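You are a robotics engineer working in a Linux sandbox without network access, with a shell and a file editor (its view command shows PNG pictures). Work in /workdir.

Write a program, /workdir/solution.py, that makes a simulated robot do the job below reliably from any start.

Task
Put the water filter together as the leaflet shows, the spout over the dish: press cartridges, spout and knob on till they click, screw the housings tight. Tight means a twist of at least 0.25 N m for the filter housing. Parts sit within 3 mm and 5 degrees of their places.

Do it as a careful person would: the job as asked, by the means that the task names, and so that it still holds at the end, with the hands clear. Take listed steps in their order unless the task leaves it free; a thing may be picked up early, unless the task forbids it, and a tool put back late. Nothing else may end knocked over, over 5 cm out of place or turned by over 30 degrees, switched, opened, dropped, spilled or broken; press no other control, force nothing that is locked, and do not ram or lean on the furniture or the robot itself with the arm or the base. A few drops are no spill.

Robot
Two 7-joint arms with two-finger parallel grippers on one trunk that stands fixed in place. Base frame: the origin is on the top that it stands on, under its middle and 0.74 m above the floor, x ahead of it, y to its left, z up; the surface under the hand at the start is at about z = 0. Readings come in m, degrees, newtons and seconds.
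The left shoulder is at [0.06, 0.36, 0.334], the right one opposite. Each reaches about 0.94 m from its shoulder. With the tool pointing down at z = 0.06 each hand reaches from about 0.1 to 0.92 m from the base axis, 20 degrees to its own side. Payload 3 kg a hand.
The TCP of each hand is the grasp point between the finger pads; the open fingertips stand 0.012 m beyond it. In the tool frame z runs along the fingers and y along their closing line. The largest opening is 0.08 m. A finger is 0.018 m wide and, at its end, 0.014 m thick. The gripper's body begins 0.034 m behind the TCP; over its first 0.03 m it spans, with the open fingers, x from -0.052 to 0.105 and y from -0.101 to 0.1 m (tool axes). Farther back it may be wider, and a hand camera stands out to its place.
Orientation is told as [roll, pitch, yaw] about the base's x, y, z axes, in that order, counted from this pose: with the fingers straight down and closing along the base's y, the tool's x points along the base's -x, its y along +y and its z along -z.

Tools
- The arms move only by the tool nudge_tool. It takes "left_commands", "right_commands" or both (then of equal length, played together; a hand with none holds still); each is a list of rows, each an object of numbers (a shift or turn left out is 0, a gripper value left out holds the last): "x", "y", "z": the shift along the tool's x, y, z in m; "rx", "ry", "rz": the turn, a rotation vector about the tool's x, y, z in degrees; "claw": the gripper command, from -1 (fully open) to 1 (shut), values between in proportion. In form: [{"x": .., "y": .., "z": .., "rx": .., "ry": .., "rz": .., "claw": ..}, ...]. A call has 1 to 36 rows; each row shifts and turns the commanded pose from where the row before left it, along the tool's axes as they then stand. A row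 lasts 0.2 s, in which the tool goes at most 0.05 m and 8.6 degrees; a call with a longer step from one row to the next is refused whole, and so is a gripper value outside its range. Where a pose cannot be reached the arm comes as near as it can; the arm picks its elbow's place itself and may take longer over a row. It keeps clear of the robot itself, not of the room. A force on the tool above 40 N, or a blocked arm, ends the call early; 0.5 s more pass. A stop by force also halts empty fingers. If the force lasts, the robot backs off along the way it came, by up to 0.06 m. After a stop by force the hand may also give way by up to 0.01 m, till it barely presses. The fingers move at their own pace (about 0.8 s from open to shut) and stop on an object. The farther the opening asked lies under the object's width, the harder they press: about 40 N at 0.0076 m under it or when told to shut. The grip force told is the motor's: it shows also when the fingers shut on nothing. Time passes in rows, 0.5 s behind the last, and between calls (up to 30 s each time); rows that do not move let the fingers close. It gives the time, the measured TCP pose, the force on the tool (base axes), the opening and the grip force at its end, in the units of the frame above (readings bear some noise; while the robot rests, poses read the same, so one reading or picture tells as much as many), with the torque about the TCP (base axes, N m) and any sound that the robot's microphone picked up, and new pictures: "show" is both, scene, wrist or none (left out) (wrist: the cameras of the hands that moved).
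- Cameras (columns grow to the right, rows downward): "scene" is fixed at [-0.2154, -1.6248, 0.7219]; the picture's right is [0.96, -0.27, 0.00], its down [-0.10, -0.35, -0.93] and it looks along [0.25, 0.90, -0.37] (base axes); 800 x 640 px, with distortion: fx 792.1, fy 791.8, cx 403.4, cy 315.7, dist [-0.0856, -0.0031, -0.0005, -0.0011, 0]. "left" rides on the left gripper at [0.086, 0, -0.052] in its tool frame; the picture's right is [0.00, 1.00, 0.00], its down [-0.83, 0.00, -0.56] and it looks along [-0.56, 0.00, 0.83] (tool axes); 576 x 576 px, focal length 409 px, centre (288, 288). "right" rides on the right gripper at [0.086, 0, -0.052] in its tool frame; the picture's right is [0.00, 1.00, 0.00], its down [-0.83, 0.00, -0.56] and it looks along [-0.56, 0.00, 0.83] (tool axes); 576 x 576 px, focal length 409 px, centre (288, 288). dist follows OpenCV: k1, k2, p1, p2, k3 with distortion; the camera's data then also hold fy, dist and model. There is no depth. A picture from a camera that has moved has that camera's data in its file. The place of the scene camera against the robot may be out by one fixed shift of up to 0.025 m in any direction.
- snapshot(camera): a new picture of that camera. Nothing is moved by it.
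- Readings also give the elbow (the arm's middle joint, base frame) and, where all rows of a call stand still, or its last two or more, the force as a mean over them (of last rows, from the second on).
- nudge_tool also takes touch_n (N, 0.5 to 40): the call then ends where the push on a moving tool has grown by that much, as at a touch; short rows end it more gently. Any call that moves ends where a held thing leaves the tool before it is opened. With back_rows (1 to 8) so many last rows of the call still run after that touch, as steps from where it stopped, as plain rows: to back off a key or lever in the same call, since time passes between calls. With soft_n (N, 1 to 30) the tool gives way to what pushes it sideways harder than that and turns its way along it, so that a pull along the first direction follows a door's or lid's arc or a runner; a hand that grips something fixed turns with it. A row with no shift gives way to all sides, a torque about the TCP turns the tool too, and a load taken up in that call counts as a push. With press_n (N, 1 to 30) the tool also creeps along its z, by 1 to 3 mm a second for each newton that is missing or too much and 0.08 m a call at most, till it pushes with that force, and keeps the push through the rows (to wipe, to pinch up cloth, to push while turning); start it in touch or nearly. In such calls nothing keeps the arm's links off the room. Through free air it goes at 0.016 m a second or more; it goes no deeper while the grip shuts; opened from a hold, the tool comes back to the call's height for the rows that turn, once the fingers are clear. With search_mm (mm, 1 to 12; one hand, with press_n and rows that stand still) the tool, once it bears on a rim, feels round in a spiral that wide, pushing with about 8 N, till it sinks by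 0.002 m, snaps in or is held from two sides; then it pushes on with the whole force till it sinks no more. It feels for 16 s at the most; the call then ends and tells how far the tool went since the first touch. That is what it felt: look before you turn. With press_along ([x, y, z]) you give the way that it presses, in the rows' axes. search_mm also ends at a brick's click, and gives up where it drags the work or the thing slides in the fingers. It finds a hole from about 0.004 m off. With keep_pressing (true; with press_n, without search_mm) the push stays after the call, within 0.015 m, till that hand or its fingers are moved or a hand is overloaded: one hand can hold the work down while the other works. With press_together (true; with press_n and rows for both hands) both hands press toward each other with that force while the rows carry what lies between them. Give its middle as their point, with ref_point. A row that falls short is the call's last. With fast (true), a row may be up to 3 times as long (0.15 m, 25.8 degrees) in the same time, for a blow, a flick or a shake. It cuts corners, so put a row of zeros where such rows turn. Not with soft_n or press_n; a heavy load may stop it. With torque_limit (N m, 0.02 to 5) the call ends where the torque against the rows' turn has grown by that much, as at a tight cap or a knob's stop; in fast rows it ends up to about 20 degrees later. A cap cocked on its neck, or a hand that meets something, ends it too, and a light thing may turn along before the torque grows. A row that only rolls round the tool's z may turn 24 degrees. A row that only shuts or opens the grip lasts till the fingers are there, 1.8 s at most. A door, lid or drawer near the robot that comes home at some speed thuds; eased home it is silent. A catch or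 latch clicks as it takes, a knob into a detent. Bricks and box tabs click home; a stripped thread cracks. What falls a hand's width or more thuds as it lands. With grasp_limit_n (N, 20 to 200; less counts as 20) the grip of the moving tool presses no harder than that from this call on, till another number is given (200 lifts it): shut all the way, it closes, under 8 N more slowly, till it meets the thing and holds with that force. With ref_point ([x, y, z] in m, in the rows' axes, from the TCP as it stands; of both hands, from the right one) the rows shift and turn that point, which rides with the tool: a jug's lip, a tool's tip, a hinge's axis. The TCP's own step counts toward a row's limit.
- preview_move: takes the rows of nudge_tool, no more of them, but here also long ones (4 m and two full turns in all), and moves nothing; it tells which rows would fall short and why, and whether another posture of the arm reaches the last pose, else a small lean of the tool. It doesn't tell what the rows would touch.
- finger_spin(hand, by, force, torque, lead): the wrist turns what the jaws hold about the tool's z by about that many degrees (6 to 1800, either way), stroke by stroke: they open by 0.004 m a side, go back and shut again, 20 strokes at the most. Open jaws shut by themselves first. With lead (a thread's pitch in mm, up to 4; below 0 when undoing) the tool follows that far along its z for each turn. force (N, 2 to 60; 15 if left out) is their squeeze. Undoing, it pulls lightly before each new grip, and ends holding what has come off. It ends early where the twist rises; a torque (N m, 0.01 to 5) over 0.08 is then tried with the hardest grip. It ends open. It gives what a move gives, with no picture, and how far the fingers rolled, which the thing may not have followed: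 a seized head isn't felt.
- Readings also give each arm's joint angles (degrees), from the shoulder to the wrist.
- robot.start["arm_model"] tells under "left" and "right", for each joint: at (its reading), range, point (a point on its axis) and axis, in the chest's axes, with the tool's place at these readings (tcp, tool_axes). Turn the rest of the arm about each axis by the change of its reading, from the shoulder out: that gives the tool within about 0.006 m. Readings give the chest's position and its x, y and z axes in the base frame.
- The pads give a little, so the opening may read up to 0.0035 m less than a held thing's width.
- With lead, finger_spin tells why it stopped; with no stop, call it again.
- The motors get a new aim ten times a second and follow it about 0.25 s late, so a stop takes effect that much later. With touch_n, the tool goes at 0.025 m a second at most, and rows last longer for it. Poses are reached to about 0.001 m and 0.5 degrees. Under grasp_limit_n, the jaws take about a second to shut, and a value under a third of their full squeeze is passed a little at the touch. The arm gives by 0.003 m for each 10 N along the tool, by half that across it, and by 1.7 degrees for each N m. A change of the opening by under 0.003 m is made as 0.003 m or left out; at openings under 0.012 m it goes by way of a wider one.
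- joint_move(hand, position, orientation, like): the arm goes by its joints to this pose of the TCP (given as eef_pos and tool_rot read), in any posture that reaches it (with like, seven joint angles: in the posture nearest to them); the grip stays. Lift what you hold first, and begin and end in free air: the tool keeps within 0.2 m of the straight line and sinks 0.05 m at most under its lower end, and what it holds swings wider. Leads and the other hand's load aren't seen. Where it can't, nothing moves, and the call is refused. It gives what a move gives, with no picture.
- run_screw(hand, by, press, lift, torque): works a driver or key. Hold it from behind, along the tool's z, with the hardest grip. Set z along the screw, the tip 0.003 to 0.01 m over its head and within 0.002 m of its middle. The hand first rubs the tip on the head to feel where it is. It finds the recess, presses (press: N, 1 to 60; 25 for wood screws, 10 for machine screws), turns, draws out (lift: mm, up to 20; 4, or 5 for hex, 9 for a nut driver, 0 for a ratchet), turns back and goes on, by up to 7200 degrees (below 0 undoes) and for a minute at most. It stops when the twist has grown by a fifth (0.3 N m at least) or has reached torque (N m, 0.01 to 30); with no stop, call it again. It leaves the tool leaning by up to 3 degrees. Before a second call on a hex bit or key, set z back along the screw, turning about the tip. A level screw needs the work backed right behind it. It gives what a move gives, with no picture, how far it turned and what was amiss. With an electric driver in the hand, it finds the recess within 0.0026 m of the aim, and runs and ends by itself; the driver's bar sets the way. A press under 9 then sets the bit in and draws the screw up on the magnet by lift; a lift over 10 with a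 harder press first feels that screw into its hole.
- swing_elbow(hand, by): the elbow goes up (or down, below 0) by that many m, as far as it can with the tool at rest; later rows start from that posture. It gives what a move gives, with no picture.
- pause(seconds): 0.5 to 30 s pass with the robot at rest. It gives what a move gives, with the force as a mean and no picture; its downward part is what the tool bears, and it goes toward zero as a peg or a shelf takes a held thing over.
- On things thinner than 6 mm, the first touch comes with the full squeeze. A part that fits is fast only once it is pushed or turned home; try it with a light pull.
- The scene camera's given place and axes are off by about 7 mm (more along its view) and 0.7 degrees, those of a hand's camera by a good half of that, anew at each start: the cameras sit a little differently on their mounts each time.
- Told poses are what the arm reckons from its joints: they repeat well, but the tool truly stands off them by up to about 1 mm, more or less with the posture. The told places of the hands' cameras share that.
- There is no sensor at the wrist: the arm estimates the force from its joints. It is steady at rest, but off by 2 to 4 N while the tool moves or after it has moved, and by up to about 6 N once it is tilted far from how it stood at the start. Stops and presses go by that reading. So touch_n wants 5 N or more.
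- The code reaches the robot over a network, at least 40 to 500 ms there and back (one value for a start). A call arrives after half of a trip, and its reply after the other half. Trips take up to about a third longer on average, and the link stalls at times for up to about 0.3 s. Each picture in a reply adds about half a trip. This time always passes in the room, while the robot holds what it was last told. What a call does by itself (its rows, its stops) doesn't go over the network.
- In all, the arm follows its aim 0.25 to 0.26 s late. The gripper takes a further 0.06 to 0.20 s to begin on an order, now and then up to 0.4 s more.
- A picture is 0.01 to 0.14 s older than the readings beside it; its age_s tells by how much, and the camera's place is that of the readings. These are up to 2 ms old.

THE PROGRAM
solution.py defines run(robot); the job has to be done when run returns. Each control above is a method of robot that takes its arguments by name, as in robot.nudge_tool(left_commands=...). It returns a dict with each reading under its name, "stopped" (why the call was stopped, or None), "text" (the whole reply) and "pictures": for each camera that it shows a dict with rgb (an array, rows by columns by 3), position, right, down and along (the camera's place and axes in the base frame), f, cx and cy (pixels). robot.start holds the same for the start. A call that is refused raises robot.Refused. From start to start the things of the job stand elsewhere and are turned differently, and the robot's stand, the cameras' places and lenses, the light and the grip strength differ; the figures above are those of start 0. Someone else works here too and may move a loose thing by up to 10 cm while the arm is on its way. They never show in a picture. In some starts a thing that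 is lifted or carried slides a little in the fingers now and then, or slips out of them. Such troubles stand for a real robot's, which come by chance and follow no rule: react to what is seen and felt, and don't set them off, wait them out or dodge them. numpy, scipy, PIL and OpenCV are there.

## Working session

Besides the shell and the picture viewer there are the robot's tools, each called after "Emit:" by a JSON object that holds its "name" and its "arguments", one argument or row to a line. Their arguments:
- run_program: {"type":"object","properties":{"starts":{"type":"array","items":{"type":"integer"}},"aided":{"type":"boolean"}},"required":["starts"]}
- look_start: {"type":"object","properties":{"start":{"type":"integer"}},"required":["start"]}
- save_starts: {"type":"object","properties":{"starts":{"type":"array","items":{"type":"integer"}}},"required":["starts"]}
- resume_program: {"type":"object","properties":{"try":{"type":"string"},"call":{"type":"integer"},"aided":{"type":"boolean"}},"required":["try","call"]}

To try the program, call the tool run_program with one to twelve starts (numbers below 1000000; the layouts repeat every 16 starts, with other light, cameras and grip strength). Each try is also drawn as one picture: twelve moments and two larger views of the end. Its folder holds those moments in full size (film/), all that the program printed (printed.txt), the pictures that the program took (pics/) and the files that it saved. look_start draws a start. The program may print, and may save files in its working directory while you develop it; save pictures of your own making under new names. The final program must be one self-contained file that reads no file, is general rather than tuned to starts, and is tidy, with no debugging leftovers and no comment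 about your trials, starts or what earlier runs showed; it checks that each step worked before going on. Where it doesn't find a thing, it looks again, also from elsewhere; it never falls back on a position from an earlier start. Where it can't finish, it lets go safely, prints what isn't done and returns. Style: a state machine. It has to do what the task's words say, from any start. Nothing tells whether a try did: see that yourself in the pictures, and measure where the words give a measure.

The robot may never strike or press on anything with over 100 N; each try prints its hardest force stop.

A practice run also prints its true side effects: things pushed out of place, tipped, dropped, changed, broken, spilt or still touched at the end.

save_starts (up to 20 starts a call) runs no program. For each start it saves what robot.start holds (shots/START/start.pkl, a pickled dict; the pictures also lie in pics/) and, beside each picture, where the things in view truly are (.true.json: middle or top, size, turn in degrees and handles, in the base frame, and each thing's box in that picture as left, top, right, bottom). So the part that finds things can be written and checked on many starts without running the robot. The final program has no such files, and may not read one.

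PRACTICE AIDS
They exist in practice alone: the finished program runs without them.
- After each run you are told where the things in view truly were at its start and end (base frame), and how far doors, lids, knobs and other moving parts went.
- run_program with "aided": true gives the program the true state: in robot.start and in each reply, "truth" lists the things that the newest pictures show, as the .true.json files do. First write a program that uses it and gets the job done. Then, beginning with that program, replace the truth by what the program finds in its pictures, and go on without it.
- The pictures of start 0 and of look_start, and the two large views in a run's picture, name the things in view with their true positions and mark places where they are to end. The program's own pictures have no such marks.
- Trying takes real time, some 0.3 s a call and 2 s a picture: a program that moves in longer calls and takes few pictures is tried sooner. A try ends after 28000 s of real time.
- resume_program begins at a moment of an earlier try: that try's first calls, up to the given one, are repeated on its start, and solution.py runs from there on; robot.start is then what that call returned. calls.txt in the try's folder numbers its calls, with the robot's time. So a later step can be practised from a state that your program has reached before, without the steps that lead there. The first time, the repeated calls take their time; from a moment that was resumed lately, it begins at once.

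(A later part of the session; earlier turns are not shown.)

```bash
cd /workdir && cat src/70_job.py
```

```text
# ---------------------------------------------------------------------------
# The job, as a state machine. Each state is a method that returns the next state.
# ---------------------------------------------------------------------------
class State(Enum):
    SURVEY = auto()
    CHOOSE = auto()
    APPROACH = auto()
    GRASP = auto()
    PUSH = auto()
    CARRY = auto()
    ALIGN = auto()
    SET_DOWN = auto()
    FIT = auto()
    CHECK = auto()
    TAMP = auto()
    LOOK_AGAIN = auto()
    RECOVER = auto()
    LEAVE = auto()
    END = auto()


MOST_SETBACKS, MOST_PLANS = 40, 120
TIGHT = 0.5
IN_HAND = (0.004, 0.002, 0.004, 0.02, 0.1, 0.02)
# Where the left camera stops to see the whole table (x, y, z, heading, lean); the right one mirrors it.
SURVEY_STOPS = ((0.30, 0.62, 0.50, 40, 42), (0.45, 0.36, 0.52, 0, 34), (0.38, 0.22, 0.50, -10, 52), (0.27, 0.08, 0.48, -60, 34),
                (0.42, 0.06, 0.52, -90, 34), (0.38, -0.10, 0.50, -20, 34), (0.40, 0.0, 0.50, 40, 34))


def survey_pose(side, x, y, z, heading, lean):
    rotation = turn(2, side * heading) @ turn(1, lean) @ TOOL_DOWN
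    return moved(rotation, [x, side * y, z] - origin(rotation @ Camera.MOUNT))


class Job:
    def __init__(self, robot):
        self.robot, self.world = robot, World()
        self.arms = [Arm(robot, hand) for hand in ("left", "right")]
        self.planner = Planner(self.world, self.arms)
        self.arm = self.plan = self.hold = self.place = self.goal = self.last_seen = None
        self.setbacks = self.plans = self.dead_ends = self.tamps = 0

    def run(self):
        state = State.SURVEY
        while state is not State.END:
            try:
                state = getattr(self, state.name.lower())()
            except (Halt, self.robot.Refused) as trouble:
                state = self.setback(trouble, State.END if state is State.LEAVE else State.RECOVER)
            if self.setbacks > MOST_SETBACKS and state is not State.END:
                state = State.LEAVE
        for seat in self.world.open_seats():
            print(f"Not done: a {seat.shape.name} isn't fitted.")

    def setback(self, trouble, state):
        self.setbacks += 1
        print(f"Setback: {trouble}")
        return state

    # Moving and looking.

    def send_home(self, arm):
        if arm.parked:
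            return
        self.arm = arm
        route = self.planner.route(arm, arm.park, arm.park, hand_balls(arm.width), self.planner.solids())
        if route:
            arm.follow(route)
        else:
            arm.go(in_the_open(arm.pose, LEVELS[-2]))
            arm.hop(arm.park, arm.easiest(arm.park))

    def call_on(self, arm):
        """Gives the table to this arm."""
        for other in self.arms:
            if other is not arm:
                self.send_home(other)
        self.arm = arm

    def start_out(self, arm, goal, route, width=None):
        self.call_on(arm)
        self.goal = goal
        if width is not None:
            arm.grip(width)
        arm.follow(route, goal)

    def look_at(self, point, distance, count, leans=(0, 17, 34), arms=None):
        """Pictures of a point from several sides."""
        views = []
        for _ in range(count):
            found = self.planner.viewpoint(arms or self.arms, point, distance, leans, views)
            if found:
                self.start_out(*found)
                views.append(self.arm.look())
        return views

    def sweep(self, offset):
        """Pictures of the whole table from high above it."""
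        views = []
        for arm in self.arms:
            self.call_on(arm)
            self.send_home(arm)
            arm.grip(0.08)
            if arm.chain.strain(arm.posture) > 1.0:
                arm.hop(arm.park, arm.easiest(arm.park))
            for stop in SURVEY_STOPS:
                arm.travel(line(arm.pose, moved(survey_pose(arm.side, *stop), offset), 0.045), exactly=False)
                views.append(arm.look())
        return views

    def lose(self, part, trouble):
        self.last_seen = part.middle
        part.seat = None
        part.put(None)
        return self.setback(f"the {part.shape.name} {trouble}", State.LOOK_AGAIN)

    # The states.

    def survey(self):
        """Finds the base, the cameras' errors and all that is loose."""
        world, first = self.world, self.world.base.pose is None
        if first:
            for arm in self.arms:
                arm.go(raised(arm.pose, arm.park[2, 3]), 0.045)
        views = self.sweep(0.03 * np.array([0, (self.dead_ends + 1) % 3 - 1, 0]))
        if first:
            world.find_base(views)
            if world.base.pose is None:
                return self.dead_end("the base isn't found")
        for thing in world.things[1:]:
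            if thing.seat is None:
                thing.put(None)
        world.search(views)
        if first:
            world.read_labels(views)
            for arm in self.arms[::-1]:
                views += self.look_at(carry(world.base.pose, np.array([[0, 0.03, DECK]]))[0], 0.22, 3, (0,), [arm])
            world.base.put(calibrate(views, world.base.pose, world.solids(world.base))[0])
            for thing in world.things[1:]:
                if thing.pose is not None:
                    thing.put(world.settle(thing, thing.pose, views)[0])
        return State.CHOOSE

    def dead_end(self, trouble):
        self.dead_ends += 1
        self.planner.failures.clear()
        return self.setback(trouble, State.SURVEY if self.dead_ends < 4 else State.LEAVE)

    def choose(self):
        world = self.world
        self.plans, self.tamps = self.plans + 1, 0
        if not world.open_seats() or self.plans > MOST_PLANS:
            return State.LEAVE
        if not world.due():
            return self.dead_end(f"no {world.open_seats()[0].shape.name} is found")
        self.plan = self.planner.next_plan()
        if self.plan is None:
            return self.dead_end(f"there is no way to the {world.due()[0].shape.name}")
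        return State.APPROACH

    def approach(self):
        """Brings the hand over the part and makes sure that it still lies as planned."""
        plan, world = self.plan, self.world
        arm, part = plan.arm, plan.part
        self.start_out(arm, plan.tool, plan.route, plan.opening)
        view = arm.look()
        pose, support = world.fit(part, part.pose, [view])
        if support < 0.3:
            return self.lose(part, "isn't where it was")
        self.goal = pose @ invert(part.pose) @ plan.tool
        part.put(pose)
        if world.orient(part, [view]) < -0.2 or differ(self.goal, plan.tool, 0.006, 6):
            return State.CHOOSE
        arm.go(moved(self.goal, APPROACH * UP))
        if arm.feel(self.goal) > 0.003:
            raise Halt("the fingers met something")
        return State.PUSH if isinstance(plan, Push) else State.GRASP

    def grasp(self):
        arm, plan = self.arm, self.plan
        arm.grip(0)
        if not arm.holds(plan.grip.width):
            raise Halt(f"the {plan.part.shape.name} isn't in the fingers")
        self.hold = plan.grip.tool
        arm.go(moved(self.goal, APPROACH * UP), 0.015)
        return State.CARRY

    def push(self):
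        arm, plan = self.arm, self.plan
        start, way = origin(arm.pose), unit(plan.offset)
        plan.part.set_aside += 1
        arm.feel(moved(self.goal, plan.offset), force=10)
        plan.part.put(moved(plan.part.pose, origin(arm.pose) - start - 0.006 * way))
        arm.go(moved(arm.pose, -0.008 * way))
        arm.rise(APPROACH)
        self.last_seen = plan.part.middle
        plan.part.put(None)
        return State.LOOK_AGAIN

    def carry(self):
        arm, plan, planner = self.arm, self.plan, self.planner
        solids = planner.solids(plan.part)
        for target in planner.fallbacks(plan.part, plan.target, solids):
            costs = planner.placings(arm, plan.part, self.hold, plan.grip, target, solids)
            found = planner.carry_route(arm, plan.part, self.hold, plan.grip, target, costs, solids)
            if found:
                plan.target, (self.place, route) = target, found
                self.goal = self.place @ self.hold
                arm.follow(route, self.goal)
                return State.ALIGN
        raise Halt(f"there is no way on with the {plan.part.shape.name}")

    def align(self):
        """Sees how the part sits in the fingers, and where its seat is in the same picture."""
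        arm, part, seat, world = self.arm, self.plan.part, self.plan.target.seat, self.world
        if not arm.holds(self.plan.grip.width):
            raise Halt(f"the {part.shape.name} has left the fingers")
        view, planned = arm.look(), self.goal
        pose, support = fit(part.shape, arm.pose @ invert(self.hold), [view], [], IN_HAND, arm.pose)
        if support > 0.3:
            self.hold = invert(pose) @ arm.pose
        self.goal = self.place @ self.hold
        if differ(self.goal, planned, 0.012, 8):
            return self.setback(f"the {part.shape.name} has slid in the fingers", State.CARRY)
        if seat is None:
            return State.SET_DOWN
        blockers = world.solids(part) + [solid.placed(pose) for solid in part.shape.solids]
        base, support = fit(BASE, world.base.pose, [view], blockers, (0.001, 0.001, 0.001, 1e-3, 1e-3, 0.003), search=0.003)
        if support > 0.4:
            self.goal = moved(self.goal, origin(base @ shift(*seat.place)) - origin(world.seat_pose(seat)))
        return State.FIT

    def set_down(self):
        arm, part = self.arm, self.plan.part
        arm.go(moved(self.goal, 0.02 * UP))
        short = arm.feel(moved(self.goal, -0.006 * UP), 0.002, 5) - 0.006
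        if short > 0.008:
            raise Halt("the place isn't free")
        part.set_aside += upright(part.pose) == upright(self.place)
        part.put(self.place)
        self.let_go()
        return State.CHECK

    def let_go(self):
        self.hold = None
        self.arm.grip(release_width(self.plan.grip))
        self.arm.go(backed(self.arm.pose, RETREAT), 0.015)

    def fit(self):
        arm, part, seat = self.arm, self.plan.part, self.plan.target.seat
        clicks = arm.clicks
        arm.go(moved(self.goal, seat.hover * UP))
        arm.feel(moved(self.goal, -0.002 * (part.shape is not RING) * UP), 0.003, 6)
        if self.height() > seat.entered and part.shape is not RING:
            arm.press(10, search_mm=4)
        if self.height() > seat.entered:
            raise Halt(f"the {part.shape.name} doesn't go onto its seat")
        if part.shape is HOUSING:
            self.screw_tight()
        elif part.shape not in (RING, DISH):
            self.press_home(clicks)
        part.seat = seat
        part.put(moved(self.place, -seat.let_go * UP))
        self.let_go()
        return State.CHECK

    def height(self):
        """How far the held part still is above its goal."""
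        return self.arm.pose[2, 3] - self.goal[2, 3]

    def press_home(self, clicks):
        arm = self.arm
        for force in (15, 22, 30, 30):
            if arm.clicks == clicks:
                arm.press(force)
        if arm.clicks == clicks:
            arm.nudge(arm.rows(line(arm.pose, moved(arm.pose, -0.016 * UP), 0.0005)))
        if arm.clicks == clicks:
            raise Halt(f"the {self.plan.part.shape.name} doesn't click")

    def screw_tight(self):
        arm = self.arm
        for _ in range(3):
            reply = arm.read(self.robot.finger_spin(hand=arm.hand, by=1100, force=15, torque=TIGHT, lead=3))
            if "rose to the torque" in reply["text"]:
                return
        raise Halt("the housing doesn't get tight")

    def check(self):
        """Looks whether the part stays where it was let go."""
        part = self.plan.part
        pose, support = self.world.fit(part, part.pose, [self.arm.look()], ANY_WAY if part.shape is RING else ON_ITS_SUPPORT)
        if part.seat and part.shape not in (RING, DISH):
            return State.CHOOSE
        if support < 0.3:
            return self.lose(part, "isn't where it was put")
        part.put(pose)
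        if part.seat:
            off = origin(pose) - origin(self.world.seat_pose(part.seat))
            if length(off) < 0.003:
                part.put(self.world.seat_pose(part.seat))
            elif part.shape is RING and length(off[:2]) < 0.008 and self.tamps < 2:
                return State.TAMP
            else:
                part.seat = None
                return self.setback(f"the {part.shape.name} isn't on its seat", State.CHOOSE)
        return State.CHOOSE

    def tamp(self):
        """Presses down a ring that hangs on its neck."""
        self.tamps += 1
        found = self.planner.tamping(self.plan.part)
        if found:
            self.start_out(*found, STRADDLE)
            self.arm.feel(self.goal, 0.004, 12)
            self.arm.go(moved(self.goal, APPROACH * UP))
            self.plan.part.put(self.world.seat_pose(self.plan.part.seat))
        return State.CHECK

    def look_again(self):
        """Looks for what is missing, first where it was last seen."""
        self.world.search(self.look_at(self.last_seen, 0.36, 3, (17, 34)))
        return State.SURVEY if self.plan.part.pose is None else State.CHOOSE

    def recover(self):
        """Draws the hand back after a move that went wrong."""
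        arm = self.arm
        if self.goal is not None:
            self.planner.note_failure(arm, self.goal)
        self.goal = None
        if self.hold is not None and arm.holds(self.plan.grip.width):
            target = self.plan.target
            arm.go(raised(arm.pose, (self.place if self.place is not None else arm.pose)[2, 3] + target.hover + self.hold[2, 3]), 0.015)
            return State.CARRY
        dropped, self.hold = self.hold, None
        if self.plan and arm is self.plan.arm:
            arm.grip(self.plan.opening)
        arm.go(raised(arm.pose, min(arm.pose[2, 3] + APPROACH, 0.25)), 0.015)
        if self.plan is None or self.plan.part.pose is None:
            return State.SURVEY
        if dropped is not None:
            self.plan.part.put(arm.pose @ invert(dropped))
        if self.plan.part.seat or length(origin(arm.pose) - self.plan.part.middle) > 0.15:
            return State.CHOOSE
        self.last_seen = self.plan.part.middle * [1, 1, 0]
        self.plan.part.put(None)
        return State.LOOK_AGAIN

    def leave(self):
        """Puts down what is still held and takes both hands away."""
        if self.hold is not None:
            self.arm.feel(moved(self.arm.pose, -self.arm.pose[2, 3] * UP))
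            self.let_go()
        for arm in self.arms:
            self.send_home(arm)
        return State.END


def run(robot):
    Job(robot).run()
```

```bash
cd /workdir && cat src/00_head.py src/10_geometry.py src/20_kinematics.py src/30_solids.py src/60_arm.py
```

```text
"""Puts a three-stage water filter together with two arms."""
import itertools
import math
from dataclasses import dataclass
from enum import Enum, auto
from functools import cached_property

import cv2
import numpy as np
from scipy.ndimage import map_coordinates
from scipy.spatial import ConvexHull
from scipy.spatial.transform import Rotation
# ---------------------------------------------------------------------------
# Poses: 4 x 4 matrices in the base frame; leading axes hold whole batches.
# ---------------------------------------------------------------------------
UP = np.array([0.0, 0.0, 1.0])
TOOL_DOWN = np.diag([-1.0, 1.0, -1.0, 1.0])


def shift(x=0.0, y=0.0, z=0.0):
    offset = np.stack(np.broadcast_arrays(x, y, z), -1)
    pose = np.tile(np.eye(4), offset.shape[:-1] + (1, 1))
    pose[..., :3, 3] = offset
    return pose


def spin(axis, angle):
    """A turn about the x, y or z axis (0, 1, 2), in radians."""
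    angle = np.asarray(angle, float)
    i, j = (axis + 1) % 3, (axis + 2) % 3
    pose = np.tile(np.eye(4), angle.shape + (1, 1))
    pose[..., i, i] = pose[..., j, j] = np.cos(angle)
    pose[..., j, i] = np.sin(angle)
    pose[..., i, j] = -np.sin(angle)
    return pose


def turn(axis, degrees):
    return spin(axis, np.radians(degrees))


def make_pose(place, rotation):
    pose = shift(*np.moveaxis(np.asarray(place, float), -1, 0))
    pose[..., :3, :3] = rotation
    return pose


def small_motion(six):
    """The pose that shifts by the first three numbers and turns by the last three."""
    return make_pose(six[:3], Rotation.from_rotvec(six[3:]).as_matrix())


def invert(pose):
    back = np.swapaxes(pose[..., :3, :3], -1, -2)
    return make_pose(-(back @ pose[..., :3, 3:])[..., 0], back)


def carry(pose, points):
    return points @ np.swapaxes(pose[..., :3, :3], -1, -2) + pose[..., None, :3, 3]


def moved(pose, offset):
    return shift(*np.moveaxis(np.asarray(offset, float), -1, 0)) @ pose


def origin(pose):
    return pose[..., :3, 3]


def length(vector):
    return np.sqrt((vector * vector).sum(-1))


def unit(vector):
    return vector / np.maximum(length(vector), 1e-12)[..., None]


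def wrap(angle):
    return (angle + np.pi) % (2 * np.pi) - np.pi


def turn_between(start, end):
    """The rotation vector from one pose to the other, in the axes of the first."""
    change = np.swapaxes(start[..., :3, :3], -1, -2) @ end[..., :3, :3]
    return Rotation.from_matrix(change.reshape(-1, 3, 3)).as_rotvec().reshape(change.shape[:-1])


def differ(first, second, distance, degrees):
    return length(origin(first) - origin(second)) > distance or np.degrees(length(turn_between(first, second))) > degrees


def line(start, end, step=0.03, degrees=7.0):
    """Evenly spaced poses on the straight way, without the start."""
    rotation, offset = turn_between(start, end), origin(end) - origin(start)
    count = max(1, math.ceil(length(offset) / step), math.ceil(np.degrees(length(rotation)) / degrees))
    share = np.arange(1, count + 1)[:, None] / count
    return make_pose(origin(start) + share * offset,
                     start[:3, :3] @ Rotation.from_rotvec(share * rotation).as_matrix())


def polyline(corners, step=0.03, degrees=7.0):
    return np.concatenate([line(a, b, step, degrees) for a, b in zip(corners, corners[1:])])


def grid(*axes):
    """Every combination of the given values, as one flat array for each axis."""
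    return [a.ravel() for a in np.meshgrid(*axes, indexing="ij")]
# ---------------------------------------------------------------------------
# Kinematics of one arm.
# ---------------------------------------------------------------------------
class Chain:
    """Forward and inverse kinematics. Postures are seven joint angles in radians."""

    LINKS = [shift(a) @ turn(0, twist) @ shift(z=d) for a, d, twist in (
        (0, 0, 0), (0, 0, -90), (0, 0.316, 90), (0.0825, 0, 90), (-0.0825, 0.384, -90), (0, 0, 90), (0.088, 0, 90))]
    TOOL = shift(z=0.207) @ turn(2, 180)
    ZERO = np.radians([0, 0, 0, 0, 0, 180, 0])

    def __init__(self, model, chest):
        self.shoulder = np.array(model["point"][0]) + chest
        side = np.sign(model["axis"][0][2])
        self.sign = np.array([side, 1, side, -1, side, -1, side])
        ends = self.posture(np.array(model["range"]).T)
        self.low, self.high = ends.min(0), ends.max(0)

    def posture(self, readings):
        return np.radians(readings) * self.sign + self.ZERO

    def readings(self, posture):
        return np.degrees((posture - self.ZERO) * self.sign)

    def frames(self, posture):
        """The poses of the seven links and of the tool."""
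        joints = spin(2, posture)
        frames = [shift(*self.shoulder)]
        for i, link in enumerate(self.LINKS):
            frames.append(frames[-1] @ link @ joints[..., i, :, :])
        return np.stack(frames[1:] + [frames[-1] @ self.TOOL], -3)

    def tool(self, posture):
        return self.frames(posture)[..., -1, :, :]

    def slack(self, posture):
        """How far the joint that is nearest to its end stands from it, in degrees."""
        gap = np.minimum(posture - self.low, self.high - posture).min(-1)
        return np.degrees(np.nan_to_num(gap, nan=-1.0))

    def strain(self, posture):
        """Small for relaxed postures, infinite for those out of range."""
        share = (2 * posture - self.low - self.high) / (self.high - self.low)
        strain = (share ** 2 * [1, 0.3, 2, 0.2, 1, 0.2, 0.3]).sum(-1)
        strain += 50 * (np.maximum(np.abs(share) - 0.8, 0) ** 2).sum(-1)
        strain += 20 * np.maximum(posture[..., 3] + 0.9, 0) ** 2 + 5 * np.maximum(np.abs(posture[..., 4]) - 1.6, 0) ** 2
        return np.where((self.slack(posture) > 3) & (posture[..., 3] < -0.6), strain, np.inf)

    def solve(self, pose, samples=40):
        """Postures that reach the pose, for evenly spaced angles of the last joint (nan where none)."""
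        last = np.linspace(self.low[6], self.high[6], samples + 2)[1:-1]
        wrist = (pose @ invert(self.TOOL))[..., None, :, :] @ spin(2, -last) @ invert(self.LINKS[6])
        reach = np.einsum("...ji,...j->...i", wrist[..., :3, :3], self.shoulder - origin(wrist))
        upper, fore = complex(-0.0825, -0.316), complex(-0.0825, 0.384)
        with np.errstate(invalid="ignore"):
            cosine = (abs(upper) ** 2 + abs(fore) ** 2 - length(reach) ** 2) / (2 * abs(upper * fore))
            elbow = wrap(np.angle(upper / fore) + np.arccos(cosine))
            span = upper * np.exp(-1j * elbow) - fore
            roll = np.arcsin(reach[..., 2] / span.real)
        postures = []
        for fifth in (roll, wrap(np.pi - roll)):
            sixth = np.arctan2(span.imag, span.real * np.cos(fifth)) - np.arctan2(reach[..., 1], reach[..., 0])
            lower = (self.LINKS[3] @ spin(2, elbow) @ self.LINKS[4] @ spin(2, fifth) @ self.LINKS[5] @ spin(2, sixth))
            ball = wrist[..., :3, :3] @ np.swapaxes(lower[..., :3, :3], -1, -2)
            for way in (1, -1):
                postures.append(np.stack(np.broadcast_arrays(
                    np.arctan2(way * ball[..., 1, 2], way * ball[..., 0, 2]),
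                    way * np.arccos(np.clip(ball[..., 2, 2], -1, 1)),
                    np.arctan2(way * ball[..., 2, 1], -way * ball[..., 2, 0]),
                    elbow, fifth, sixth % (2 * np.pi), last), -1))
        return np.concatenate(postures, -2)

    def follow(self, posture, poses):
        """The postures along a row of poses when the joints move as little as they can (nan where they fail)."""
        trail = []
        for goal in np.moveaxis(poses, -3, 0):
            for _ in range(4):
                frames = self.frames(posture)
                tool, axes = frames[..., -1, :, :], frames[..., :7, :3, 2]
                twist = np.cross(tool[..., :3, :3], goal[..., :3, :3], axis=-2).sum(-1) / 2
                error = np.concatenate([origin(goal) - origin(tool), twist], -1)
                levers = origin(tool)[..., None, :] - origin(frames)[..., :7, :]
                effect = np.concatenate([np.cross(axes, levers), axes], -1)
                square = np.swapaxes(effect, -1, -2) @ effect + 1e-5 * np.eye(6)
                posture = posture + np.clip((effect @ np.linalg.solve(square, error[..., None]))[..., 0], -0.4, 0.4)
                if not (length(error) > 0.02).any():
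                    break
            trail.append(np.where(length(error)[..., None] < 0.03, posture, np.nan))
        return np.stack(trail, -2)
# ---------------------------------------------------------------------------
# Convex solids: what the hands keep clear of and what hides things in pictures.
# ---------------------------------------------------------------------------
class Solid:
    def __init__(self, corners, planes=None):
        self.corners = np.asarray(corners, float)
        if planes is None:
            planes = np.unique(ConvexHull(self.corners).equations.round(7), axis=0)
        self.planes = planes
        self.low, self.high = self.corners.min(0), self.corners.max(0)

    def placed(self, pose):
        return Solid(carry(pose, self.corners), self.planes @ invert(pose))

    def distance(self, points):
        """Never more than the true distance; below zero inside."""
        return (points @ self.planes[:, :3].T + self.planes[:, 3]).max(-1)

    def hides(self, eye, points, slack=0.003):
        rays = points - eye
        rate = rays @ self.planes[:, :3].T
        crossing = -(self.planes[:, :3] @ eye + self.planes[:, 3]) / np.where(np.abs(rate) < 1e-12, 1e-12, rate)
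        enters = np.where(rate < 0, crossing, 0).max(1)
        leaves = np.where(rate >= 0, crossing, np.inf).min(1)
        return (enters < leaves) & (enters < 1 - slack / length(rays))


def circle(x, y, z, radius, count=24):
    angle = np.arange(count) * 2 * np.pi / count
    return np.stack([x + radius * np.cos(angle), y + radius * np.sin(angle), np.full(count, float(z))], -1)


def box(xs, ys, zs):
    return Solid(list(itertools.product(xs, ys, zs)))


def post(x, y, bottom, top, radius, sides=16):
    return Solid(np.vstack([circle(x, y, z, radius, sides) for z in (bottom, top)]))


def rod(start, end, radius):
    along = unit(np.subtract(end, start))
    across = unit(np.cross(along, [0.1, 1.0, 0.0]))
    section = circle(0, 0, 0, radius, 8) @ np.array([across, np.cross(along, across), along])
    return Solid(np.vstack([section + start, section + end]))


def clearance(solids, balls, limit=0.03):
    """The gap between the solids and each ball (x, y, z, radius), as far as it is under the limit."""
    flat = balls.reshape(-1, 4)
    gaps = np.full(len(flat), limit)
    lows, highs = (flat[:, :3] - flat[:, 3:] - limit).T.copy(), (flat[:, :3] + flat[:, 3:] + limit).T.copy()
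    least, most = np.nanmin(lows, 1, initial=np.inf), np.nanmax(highs, 1, initial=-np.inf)
    for solid in solids:
        if (least > solid.high).any() or (most < solid.low).any():
            continue
        near = np.flatnonzero((lows[2] < solid.high[2]) & (lows[1] < solid.high[1]) & (highs[1] > solid.low[1]))
        near = near[(lows[0, near] < solid.high[0]) & (highs[0, near] > solid.low[0])]
        gaps[near] = np.minimum(gaps[near], solid.distance(flat[near, :3]) - flat[near, 3])
    return gaps.reshape(balls.shape[:-1])


def balls_at(xs, ys, zs, radius):
    return np.stack(grid(np.atleast_1d(xs), np.atleast_1d(ys), np.atleast_1d(zs), [radius]), -1)


def carry_balls(pose, balls):
    centres = carry(pose, balls[:, :3])
    return np.concatenate([centres, np.broadcast_to(balls[:, 3:], centres.shape[:-1] + (1,))], -1)


FINGER = np.array([(x, y, z) for x in (-0.009, 0.009)
                   for y, z in ((0, 0.012), (0.014, 0.012), (0.015, -0.004), (0.027, -0.034), (0, -0.034))])


def fingers(width):
    """Both fingers as solids in the tool frame."""
    return [Solid((FINGER + [0, width / 2, 0]) * [1, side, 1]) for side in (1, -1)]
# ---------------------------------------------------------------------------
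# One arm: its body, its readings and its moves.
# ---------------------------------------------------------------------------
class Halt(Exception):
    """A move didn't go as planned; the text tells how."""


PALM = np.vstack([
    balls_at((-0.012, 0.012), np.linspace(-0.095, 0.095, 11), -0.042, 0.011),
    balls_at(0, np.linspace(-0.08, 0.08, 5), -0.075, 0.031), balls_at(0, (-0.065, 0.065), -0.128, 0.034),
    [(-0.04, 0, -0.064, 0.022), (0.094, 0, -0.064, 0.026), (0.06, 0, -0.08, 0.015)],
    balls_at(0, 0, (-0.13, -0.17, -0.21, -0.25), 0.05)])
FINGER_BALLS = np.vstack([
    balls_at((-0.008, 0.008), (0.001, 0.013), 0.011, 0.001), balls_at((-0.004, 0.004), (0.005, 0.009), 0.006, 0.005),
    [(0, 0.007, -0.003, 0.009), (0, 0.01, -0.014, 0.01), (0, 0.014, -0.026, 0.013)]])
LINK_BALLS = {
    2: np.array([(0, 0, -0.1, 0.065), (0.0825, 0.055, 0, 0.065)]),
    3: np.array([(0, 0, 0.05, 0.065), (-0.0825, 0.09, 0, 0.065)]),
    4: np.array([(0, 0, -0.23, 0.065), (0, 0.05, -0.16, 0.05), (0, 0.08, -0.08, 0.04), (0, 0.07, 0, 0.055)]),
    5: np.array([(0, 0, 0, 0.058), (0.05, 0.01, 0, 0.055)])}

BODY_GUARD = np.vstack([balls_at(0, (-0.055, 0, 0.055), -0.055, 0.157), balls_at(0, 0, (-0.14, -0.2), 0.16), [(0.086, 0, -0.052, 0.118)]])


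def near_body(tools):
    """Whether the hand is nearer to an arm's column than the robot allows."""
    x, y, z, room = np.moveaxis(carry_balls(tools, BODY_GUARD), -1, 0)
    return ((np.hypot(x - 0.06, np.abs(y) - 0.36) < room) & (z < 0.45)).any(-1)


def hand_balls(width):
    finger = FINGER_BALLS + [0, width / 2, 0, 0]
    return np.vstack([finger, finger * [1, -1, 1, 1], PALM])


class Arm:
    def __init__(self, robot, hand):
        self.robot, self.hand, self.side = robot, hand, 1 if hand == "left" else -1
        self.chain = Chain(robot.start["arm_model"][hand], np.array(robot.start["chest position"]))
        self.camera, self.clicks = Camera(), 0
        self.park = shift(0.25, 0.72 * self.side, 0.46) @ turn(2, 50 * self.side) @ TOOL_DOWN
        self.read(robot.start)

    def read(self, reply):
        rotation = Rotation.from_euler("xyz", reply[f"{self.hand}_tool_rot"], degrees=True).as_matrix()
        self.pose = make_pose(reply[f"{self.hand}_eef_pos"], rotation) @ TOOL_DOWN
        self.posture = self.chain.posture(np.array(reply[f"{self.hand}_joint angles"]))
        self.width = reply[f"{self.hand}_width"]
        self.clicks += "snap" in reply.get("text", "")
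        return reply

    @property
    def parked(self):
        return length(origin(self.pose) - origin(self.park)) < 0.05

    def easiest(self, pose):
        postures = self.chain.solve(pose)
        return postures[self.chain.strain(postures).argmin()]

    def link_balls(self, postures):
        frames = self.chain.frames(postures)
        return np.concatenate([carry_balls(frames[..., i, :, :], balls) for i, balls in LINK_BALLS.items()], -2)

    def rows(self, poses):
        steps = invert(np.concatenate([self.pose[None], poses[:-1]])) @ poses
        numbers = np.hstack([origin(steps), np.degrees(turn_between(np.eye(4), steps))])
        return [dict(zip(("x", "y", "z", "rx", "ry", "rz"), row)) for row in numbers.tolist()]

    def nudge(self, rows, **options):
        return self.read(self.robot.nudge_tool(**{f"{self.hand}_commands": rows}, **options))

    def in_reach(self, poses, *onward):
        """Asks the robot whether the arm can follow the poses without meeting its own body."""
        marks = np.unique(np.linspace(0, len(poses) - 1, 24).round().astype(int))
        reply = self.robot.preview_move(**{f"{self.hand}_commands": self.rows(np.array([*poses[marks], *onward]))})
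        return "every row is in reach" in reply["text"]

    def travel(self, poses, exactly=True):
        rows = self.rows(poses) + [{}, {}]
        for first in range(0, len(rows), 36):
            reply = self.nudge(rows[first:first + 36])
            if reply["stopped"]:
                raise Halt(reply["stopped"])
        if exactly and differ(self.pose, poses[-1], 0.012, 3.5):
            raise Halt("the arm fell short")

    def go(self, pose, step=0.03):
        self.travel(line(self.pose, pose, step))

    def rise(self, height):
        self.go(moved(self.pose, height * UP))

    def follow(self, route, *onward):
        """Takes the route, after making sure that the arm can go on to the poses behind it."""
        for leg in route.legs:
            last = leg is route.legs[-1]
            if last and route.hop is not None:
                self.hop(self.chain.tool(route.hop), route.hop)
            if not self.in_reach(leg, *onward * last):
                raise Halt("the way is out of reach")
            self.travel(leg)

    def hop(self, pose, posture):
        """Changes to another posture, high above the table."""
        angles = Rotation.from_matrix((pose @ TOOL_DOWN)[:3, :3]).as_euler("xyz", degrees=True)
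        reply = self.read(self.robot.joint_move(hand=self.hand, position=origin(pose).tolist(), orientation=angles.tolist(),
                                                like=self.chain.readings(posture).tolist()))
        if reply["stopped"]:
            raise Halt(reply["stopped"])

    def feel(self, pose, step=0.01, force=7):
        """Moves to the pose or until the hand meets something. Returns how far it fell short."""
        step = max(step, length(origin(pose) - origin(self.pose)) / 30)
        self.nudge(self.rows(line(self.pose, pose, step)), touch_n=force)
        return float(length(origin(pose) - origin(self.pose)))

    def press(self, force, **options):
        """Presses straight down. Returns the robot's report."""
        return self.nudge([{}] * 8, press_n=force, press_along=(-UP @ self.pose[:3, :3]).tolist(), **options)["text"]

    def grip(self, width):
        self.nudge([{"claw": float(np.clip(1 - width / 0.04, -1, 1))}, {}])

    def holds(self, width):
        return self.width > 0.002 and abs(self.width - width) < 0.0045

    def look(self):
        picture = self.robot.snapshot(camera=self.hand)["pictures"][self.hand]
        return View(picture, self.camera, self.pose, self.width)
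```

```bash
cd /workdir && cat src/62_routes.py src/64_grips.py src/55_world.py
```

```text
# ---------------------------------------------------------------------------
# Routes: up, round the shoulder and down again, as low as is safe.
# ---------------------------------------------------------------------------
LEVELS = (0.0, 0.16, 0.24, 0.33, 0.43)
APPROACH, RETREAT = 0.06, 0.05


@dataclass
class Route:
    """Legs are rows of poses. A posture between two legs is taken by a move of the joints."""
    legs: list
    posture: np.ndarray
    cost: float
    hop: np.ndarray = None


def backed(tool, distance):
    return tool @ shift(z=-distance)


def raised(pose, level):
    return moved(pose, np.maximum(0.0, level - pose[..., 2, 3:]) * UP)


def in_the_open(pose, level):
    """The pose raised to the level, and drawn away from a shoulder that it is near."""
    wrist = (origin(pose) - 0.1 * pose[..., :3, 2]) * [1, 1, 0]
    away = wrist - [0.06, 0, 0] - np.copysign([0, 0.36, 0], wrist)
    return moved(raised(pose, level), np.maximum(0.0, 0.3 - length(away))[..., None] * unit(unit(away) + [0.5, 0, 0]))


def heading_and_lean(pose):
    rotation = Rotation.from_matrix((pose @ TOOL_DOWN)[:3, :3])
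    heading = 2 * math.atan2(*rotation.as_quat()[2:])
    return heading, (Rotation.from_rotvec(-heading * UP) * rotation).as_rotvec()


def arc(start, end, centre, swing, count):
    """Poses that go round the centre while the tool's heading changes by the swing."""
    share = np.linspace(0, 1, count + 1)[1:]
    first, last = (complex(*(origin(pose) - centre)[:2]) for pose in (start, end))
    flat = (abs(first) + share * (abs(last) - abs(first))) * np.exp(1j * (np.angle(first) + share * np.angle(last / first)))
    (heading, lean), (_, last_lean) = heading_and_lean(start), heading_and_lean(end)
    leans = make_pose(np.zeros((count, 3)), Rotation.from_rotvec(lean + share[:, None] * (last_lean - lean)).as_matrix())
    return (shift(centre[0] + flat.real, centre[1] + flat.imag, start[2, 3] + share * (end[2, 3] - start[2, 3]))
            @ spin(2, heading + share * swing) @ leans @ TOOL_DOWN)


def straight(start, end, count):
    return moved(start, np.linspace(0, 1, count + 1)[1:, None] * (origin(end) - origin(start)))


def thinned(start, poses):
    """As few of the poses as the longest rows allow."""
    kept = [start]
    for pose, following in zip(poses, poses[1:]):
        if length(origin(following) - origin(kept[-1])) > 0.046 or length(turn_between(kept[-1], following)) > 0.14:
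            kept.append(pose)
    return polyline(kept + [poses[-1]], 0.047, 8.2)


def follow_clear(arm, posture, paths, balls, solids, margins, wanted=-1.0):
    """Follows each path from the posture.

    Returns the postures and a cost: infinite where the arm leaves its range or comes
    nearer to the solids than the margins, else growing as it comes nearer than is wanted.
    """
    postures = arm.chain.follow(np.broadcast_to(posture, paths.shape[:-3] + (7,)), paths)
    slack = arm.chain.slack(postures).min(-1)
    good = (slack > min(3.0, arm.chain.slack(np.asarray(posture)).min() - 1)) & (postures[..., 3].max(-1) < -0.5)
    good &= ~near_body(paths[:, 2:]).any(-1)
    costs = np.full(len(paths), np.inf)
    if good.any():
        gaps = clearance(solids, carry_balls(paths[good], balls)).min(-1)
        link_gaps = clearance(solids, arm.link_balls(postures[good])).min(-1)
        clear = (gaps > margins) & (link_gaps > np.minimum(link_gaps[:, :1] - 0.005, 0))
        costs[good] = np.where(clear, 60 * np.maximum(wanted - np.minimum(gaps, link_gaps), 0), np.inf).sum(-1)
    return postures, costs


def find_route(arm, start, posture, entry, end, balls, solids):
    """A way from the start to the entry from which the arm can go on straight to the end, or None."""
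    swing = wrap(heading_and_lean(entry)[0] - heading_and_lean(start)[0])
    first_gap = clearance(solids, carry_balls(start, balls)).min()
    lowest = min(start[2, 3], entry[2, 3])
    levels = [level for level in LEVELS if level == 0 or level > lowest]
    for swing in (swing, swing - math.copysign(2 * np.pi, swing)):
        count = 3 + math.ceil(max(abs(swing) / 0.12, length(origin(entry) - origin(start)) / 0.025,
                                  length(turn_between(start, entry)) / 0.1))
        tops = [(in_the_open(start, level), in_the_open(entry, level)) for level in levels]
        paths = np.stack([np.concatenate([
            straight(start, leaving, 7), arc(leaving, coming, arm.chain.shoulder, swing, count),
            straight(coming, entry, 7), straight(entry, end, 3), straight(end, backed(end, RETREAT), 2)]) for leaving, coming in tops])
        margins = np.repeat([min(first_gap, 0) - 0.002, 0.002, 0, -1], [7, count, 7, 5])
        postures, costs = follow_clear(arm, posture, paths, balls, solids, margins, np.repeat([-1, 0.02, -1], [7, count, 12]))
        costs += arm.chain.strain(postures[:, -5:]).max(1) + 2 * np.array(levels) + 0.15 * abs(swing)
        best = costs.argmin()
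        if np.isfinite(costs[best]):
            corners = [start, *paths[best, [6, 6 + count]]]
            legs = [thinned(corner, leg) for corner, leg in zip(corners, np.split(paths[best, :-5], [7, 7 + count]))]
            return Route([np.concatenate(legs)], postures[best, -3], costs[best])
    return None


def find_hop(arm, start, posture, entry, end, balls, solids):
    """A way that takes the best posture for the end high above the table, or None."""
    leaving, coming = in_the_open(start, LEVELS[-1]), in_the_open(entry, LEVELS[-1])
    first_gap = clearance(solids, carry_balls(start, balls)).min()
    if follow_clear(arm, posture, straight(start, leaving, 10)[None], balls, solids, min(first_gap, 0) - 0.002)[1][0]:
        return None
    postures = arm.chain.solve(end)
    strains = arm.chain.strain(postures)
    best = np.argsort(strains)[:min(8, np.isfinite(strains).sum())]
    if not len(best):
        return None
    back = np.concatenate([[end, backed(end, RETREAT), end], straight(end, entry, 3), straight(entry, coming, 10)])
    tops, blocked = follow_clear(arm, postures[best], np.stack([back] * len(best)), balls, solids, np.repeat([-1, 0], [6, 10]))
    if blocked.all():
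        return None
    i = blocked.argmin()
    return Route([line(start, leaving, 0.045), line(coming, entry, 0.045)], postures[best[i]], strains[best[i]] + 2.0, tops[i, -1])
# ---------------------------------------------------------------------------
# The ways to hold each part.
# ---------------------------------------------------------------------------
@dataclass(eq=False)
class Grip:
    """The tool's pose in the part's frame and the width it holds; fits tells that the part can be fitted so."""
    tool: np.ndarray
    width: float
    cost: float
    fits: bool = False

    @property
    def openings(self):
        return min(self.width + 0.022, 0.08), self.width + 0.009


def both_ways(place, tilt, width, cost, fits=False, azimuth=0):
    """Two grips at a place, the hand leaning by the tilt toward -x, with the camera toward the foot or away from it."""
    tool = turn(2, azimuth) @ shift(*place) @ turn(1, -tilt) @ TOOL_DOWN
    return [Grip(tool, width, cost, fits), Grip(tool @ turn(2, 180), width, cost + 0.3 * (tilt > 40), fits)]


def side_grips(shape, heights, tilts, width, lift=0.002, cost=0.0, azimuth=0):
    """Grips across a lying part that leave the palm clear of it; the first height and tilt are the best."""
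    grips = [grip for i, z in enumerate(heights) for tilt in tilts for grip in both_ways(
        (-lift, 0, z), tilt, width, cost + 0.15 * i + abs(tilt - tilts[0]) / 120, azimuth=azimuth)]
    return [grip for grip in grips if clearance(shape.solids, carry_balls(grip.tool, PALM)).min() > -0.002]


def ring_grips():
    """Across the ring's wall, the fingertips just clear of the table."""
    return [grip for tilt, z in ((0, 0.016), (12, 0.0175), (25, 0.0165), (40, 0.0168)) for side in ((1, -1) if tilt else (1,))
            for grip in both_ways((0, 0.0265, z), side * tilt, 0.005, tilt / 10, tilt < 20)]


def spout_grips():
    """From the top when it stands; across the collar, the tube or the hook when it lies on either side."""
    grips = both_ways((-0.002, 0, 0.125), 0, 0.008, 0, True)
    for azimuth in (90, -90):
        grips += side_grips(SPOUT, [0.02], (90, 110, 70), 0.026, 0.003, 1.0, azimuth)
        for lift in (0.002, 0.0075, 0.0105):
            grips += side_grips(SPOUT, (0.09, 0.105, 0.072, 0.054), (80, 70, 90), 0.008, lift, 40 * lift, azimuth)
            for bend in (30, 60, 90, 120, 150):
                round_the_hook = shift(-0.028, 0, 0.118) @ turn(1, -bend) @ shift(0.028)
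                grips += [Grip(round_the_hook @ grip.tool, grip.width, grip.cost + 1.5 + bend / 100)
                          for grip in both_ways((-lift, 0, 0), 90, 0.008, 40 * lift, azimuth=azimuth)]
    return grips


def cylinder_grips(shape):
    width, top = 2 * shape.radius, shape.height
    if shape in (DISH, KNOB):
        low = 0.0215 if shape is DISH else 0.017
        grips = [grip for tilt in (0, 10, 20, 32, 45, 58)
                 for grip in both_ways((0, 0, max(low, tilt / 2300) + (tilt > 0) * 0.002), tilt, width, tilt / 30, tilt < 40)]
        return grips + side_grips(shape, [top / 2], (90, 70, 110, 45, 135), width, 0.003, 1.0) + [
            Grip(shape.flipped @ grip.tool, width, grip.cost + 1) for grip in grips]
    if shape is HOUSING:
        grips = both_ways((0, 0, top - 0.006), 0, width - 0.001, 0, True)[:1]
    else:
        grips = (both_ways((0, 0, top - 0.0335), 0, width, 0, True)[:1] + both_ways((0, 0, top - 0.018), 0, width, 1.5, True)[:1]
                 + both_ways((0, 0, top - 0.018), 20, width, 2, True))
    heights = (top - 0.016, top - 0.03, top / 2, 0.03, 0.016)
    return grips + side_grips(shape, heights, (48, 60, 75, 90, 105, 120, 132), width)


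GRIPS = {RING: ring_grips(), SPOUT: spout_grips(), **{shape: cylinder_grips(shape) for shape in [HOUSING, DISH, KNOB] + CARTRIDGES}}
# ---------------------------------------------------------------------------
# What is known of the table.
# ---------------------------------------------------------------------------
ON_ITS_SUPPORT = (0.01, 0.01, 1e-5, 1e-4, 1e-4, 0.3)
ANY_WAY = (0.01, 0.01, 0.008, 0.2, 0.2, 0.3)


@dataclass(eq=False)
class Seat:
    """A part's place on the base.

    The part is lowered from hover above the height where it is let go, and has
    passed every rim that it could stick on once it is less than entered above it.
    """
    step: int
    shape: Shape
    place: tuple
    hover: float
    entered: float
    let_go: float = 0.0


def seats(cartridges):
    """The seats in the leaflet's order, given the cartridge for each neck."""
    return ([Seat(1, RING, (*neck, DECK), 0.03, 0.002, 0.0195) for neck in NECKS]
            + [Seat(2, shape, (*neck, DECK), 0.04, 0.0145) for shape, neck in zip(cartridges, NECKS)]
            + [Seat(3, HOUSING, (*neck, 0.038), 0.095, 0.0115) for neck in NECKS]
            + [Seat(4, DISH, (*RECESS, 0.022), 0.045, 0.004), Seat(5, SPOUT, (*SPOUT_POST, DECK), 0.04, 0.012),
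               Seat(6, KNOB, (*KNOB_POST, DECK), 0.035, 0.008)])


def respun(pose):
    """A round part's pose, turned about its axis so that its -x points up as far as it can."""
    return pose if abs(pose[2, 2]) > 0.95 else pose @ spin(2, math.atan2(-pose[2, 1], -pose[2, 0]))


class Thing:
    """Its pose is None while it isn't known where it is; seat is set once it is fitted."""

    def __init__(self, shape):
        self.shape, self.seat, self.set_aside = shape, None, 0
        self.put(None)

    def put(self, pose):
        self.pose = pose
        self.solids = [] if pose is None else [solid.placed(pose) for solid in self.shape.solids]

    @property
    def middle(self):
        return carry(self.pose, self.shape.middle[None])[0]


def colours_at(view, points):
    return np.stack([sample(view.balanced[..., i], view.project(points)) for i in range(3)], -1)


def surface(view, shape, pose, solids, heights):
    """The colours on the flank of a round part at these heights, or None where they aren't in view."""
    eye = carry(invert(pose), origin(view.pose)[None])[0]
    z, angle = grid(heights, math.atan2(eye[1], eye[0]) + np.radians(np.arange(-45, 46, 1.5)))
    points = carry(pose, np.stack([shape.radius * np.cos(angle), shape.radius * np.sin(angle), z], -1))
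    if np.hypot(*eye[:2]) < 0.55 * length(eye - shape.middle) or not view.shows(points, solids).all():
        return None
    return np.log(colours_at(view, points) + 10).reshape(len(heights), -1, 3).mean(0)


def band_evidence(view, shape, pose, solids):
    """Above zero where the wide band, which marks the open end, is at the foot."""
    zone = np.arange(0.011, 0.015 if shape is HOUSING else 0.0175, 0.001)
    strips = [surface(view, shape, pose, solids, heights)
              for heights in (zone, zone + 0.012, shape.height - zone, shape.height - zone - 0.012)]
    if any(strip is None for strip in strips):
        return 0.0
    if shape is HOUSING:
        foot, head = ((a - b).mean(0) @ shape.mix for a, b in (strips[:2], strips[2:]))
        return float(np.clip((foot - head) / 0.1, -1, 1))
    ribs = [strip.mean(1) - cv2.GaussianBlur(strip.mean(1), (1, 0), 0, sigmaY=4).ravel() for strip in strips]
    foot, head = (((a - b) ** 2).mean() for a, b in (ribs[:2], ribs[2:]))
    return float((foot - head) / (foot + head + 2e-5))


def face_evidence(view, shape, pose, solids):
    """Above zero where the end face in view looks as it should: slots in a dish's head, a hole in the others' foot."""
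    eye = carry(invert(pose), origin(view.pose)[None])[0]
    head = eye[2] > 0
    spots = np.vstack([circle(0, 0, shape.height * head, shape.radius * share, 16) for share in (0.1, 0.2, 0.55, 0.65)])
    points = carry(pose, spots)
    if unit(eye - spots[0])[2] * (1 if head else -1) < 0.5 or not view.shows(points, solids).all():
        return 0.0
    grey = np.log(sample(view.channel(GREY), view.project(points)) + 10)
    marked = grey.std() / 0.06 if shape is DISH else (grey[32:].mean() - grey[:32].mean()) / 0.1
    return float(np.clip(marked - 1, -1, 1)) * (1 if head == (shape is DISH) else -1)


class World:
    def __init__(self):
        self.base, self.leaflet, self.rest = Thing(BASE), Thing(LEAFLET), Thing(REST)
        self.parts = [Thing(shape) for shape in [RING] * 3 + [HOUSING] * 3 + [KNOB] + CARTRIDGES + [DISH, SPOUT]]
        self.things = [self.base, self.leaflet, self.rest] + self.parts
        self.seats = seats(CARTRIDGES)

    def solids(self, *without):
        return TRUNK + [solid for thing in self.things if thing not in without for solid in thing.solids]

    def bounds(self):
        """The table, and the neighbouring work place, whose things aren't looked at."""
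        if self.base.pose is None:
            return [TABLE]
        return [TABLE, box((-0.1, 1), self.base.middle[1] + np.array([0.68, 2]), (0, 0.3))]

    def loose(self):
        return [part for part in self.parts if part.seat is None and part.pose is not None]

    def open_seats(self):
        return [seat for seat in self.seats if all(part.seat is not seat for part in self.parts)]

    def seats_for(self, part):
        """The open seats that take the part, the nearest first."""
        return sorted((seat for seat in self.open_seats() if seat.shape is part.shape),
                      key=lambda seat: length(origin(self.seat_pose(seat)) - part.middle))

    def seat_pose(self, seat):
        return self.base.pose @ shift(*seat.place)

    def due(self):
        """The loose parts of the first step that isn't finished."""
        step = self.open_seats()[0].step
        return [part for part in self.loose() if self.seats_for(part)[0].step == step]

    def ghosts(self, part):
        """The solids of all parts that may be fitted before this one, at their seats."""
        last = self.seats_for(part)[0].step if part else self.seats[-1].step
        return [solid.placed(self.seat_pose(seat)) for seat in self.open_seats()
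                if seat.step <= last and not (part and self.seats_for(part) == [seat]) for solid in seat.shape.solids]

    def fit(self, thing, pose, views, freedom=ON_ITS_SUPPORT, search=0.006):
        """Fits the thing to the nearest views that show it. Returns the pose and the share borne out."""
        others = self.solids(thing)
        corners = carry(pose, np.vstack([solid.corners for solid in thing.shape.solids]))
        worth = [view.shows(corners, []).mean() / length(origin(view.pose) - corners.mean(0)) for view in views]
        best = [views[i] for i in np.argsort(worth)[::-1][:6] if worth[i] > 0]
        return fit(thing.shape, pose, best, others, freedom, search=search)

    def overlap(self, part, pose):
        """How deep the part would stand in other things."""
        return -clearance(self.solids(part) + [TABLE], carry_balls(pose, part.shape.balls)).min()

    def settle(self, thing, pose, views):
        """Fits the thing flat on its support; where it can't lie so, or hardly looks so, also raised and leaning."""
        flat, support = self.fit(thing, pose, views)
        if thing not in self.parts or (support > 0.6 and self.overlap(thing, flat) < 0.004):
            return flat, support
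        free, better = max((self.fit(thing, moved(flat, rise * UP), views, ANY_WAY) for rise in (0, 0.006)), key=lambda found: found[1])
        sunk = max(0, -clearance([TABLE], carry_balls(free, thing.shape.balls)).min())
        return (moved(free, sunk * UP), better) if better > support + 0.03 else (flat, support)

    def orient(self, part, views):
        """Turns the model of a round part end for end where the pictures show it so. Returns the evidence."""
        if part.shape in (RING, SPOUT):
            return 1.0
        tests = [band_evidence] * (part.shape.height > 0.05) + [face_evidence] * (part.shape is not HOUSING)
        others = self.solids(part)
        votes = [(test(view, part.shape, part.pose, others), length(origin(view.pose) - part.middle))
                 for view in views for test in tests]
        evidence = sum(vote * (0.4 / distance) ** 2 for vote, distance in votes)
        if evidence < -0.2:
            part.put(part.pose @ part.shape.flipped)
        return evidence

    def find_base(self, views):
        """Finds the base, and with it how the cameras sit."""
        guesses = Search(views, TRUNK, (0.15, -0.45), (0.7, 0.45), 0.005).guesses(BASE, shift(), BASE.lies[0][1], 1)
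        pose, support = calibrate(views, guesses[0][1], TRUNK)
        self.base.put(pose if support > 0.3 else None)

    def read_labels(self, views):
        """Gives each neck the cartridge that has its label's colour."""
        colours = []
        for x, y in LABELS:
            points = carry(self.base.pose, np.stack(grid(x + np.array([-0.004, 0.004]), y + np.linspace(-0.018, 0.018, 5), [DECK]), -1))
            colours.append(np.median(np.vstack(
                [colours_at(view, points[view.shows(points, self.solids(self.base))]) for view in views]), 0))
        order = max(itertools.permutations(CARTRIDGES), key=lambda shapes: sum(
            colour @ shape.mix for colour, shape in zip(colours, shapes)))
        self.seats = seats(order)

    def search(self, views):
        """Looks for the things whose place isn't known."""
        for thing in self.things[1:]:
            for height in (0, DECK) if thing in self.parts else (0,):
                if thing.pose is None:
                    self.look_for(thing, views, height)
                    if thing.pose is not None and thing in self.parts:
                        self.orient(thing, views)

    def look_for(self, thing, views, height):
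        low, high = ((-0.08, -0.2), (0.08, 0.2)) if height else ((-0.45, -0.5), (0.36, 0.62))
        hiding = self.solids(self.base) if height else self.solids()
        if thing.shape is SPOUT:
            hiding = [solid for solid in hiding if solid.high[2] > 0.012]
        search = Search(views, hiding, origin(self.base.pose)[:2] + low, origin(self.base.pose)[:2] + high)
        guesses = [guess for lie, headings in thing.shape.lies
                   for guess in search.guesses(thing.shape, shift(z=height) @ lie, headings, 3)
                   if thing not in self.parts or self.overlap(thing, guess[1]) < 0.014]
        guesses.sort(key=lambda guess: -guess[0])
        found = []
        for score, pose in guesses[:4]:
            if score > max(0.3, guesses[0][0] - 0.2):
                pose, support = self.settle(thing, pose, views)
                found.append((score + support / 2, support, pose))
        if found:
            _, support, pose = max(found, key=lambda entry: entry[0])
            if support > 0.35:
                thing.put(pose)
```

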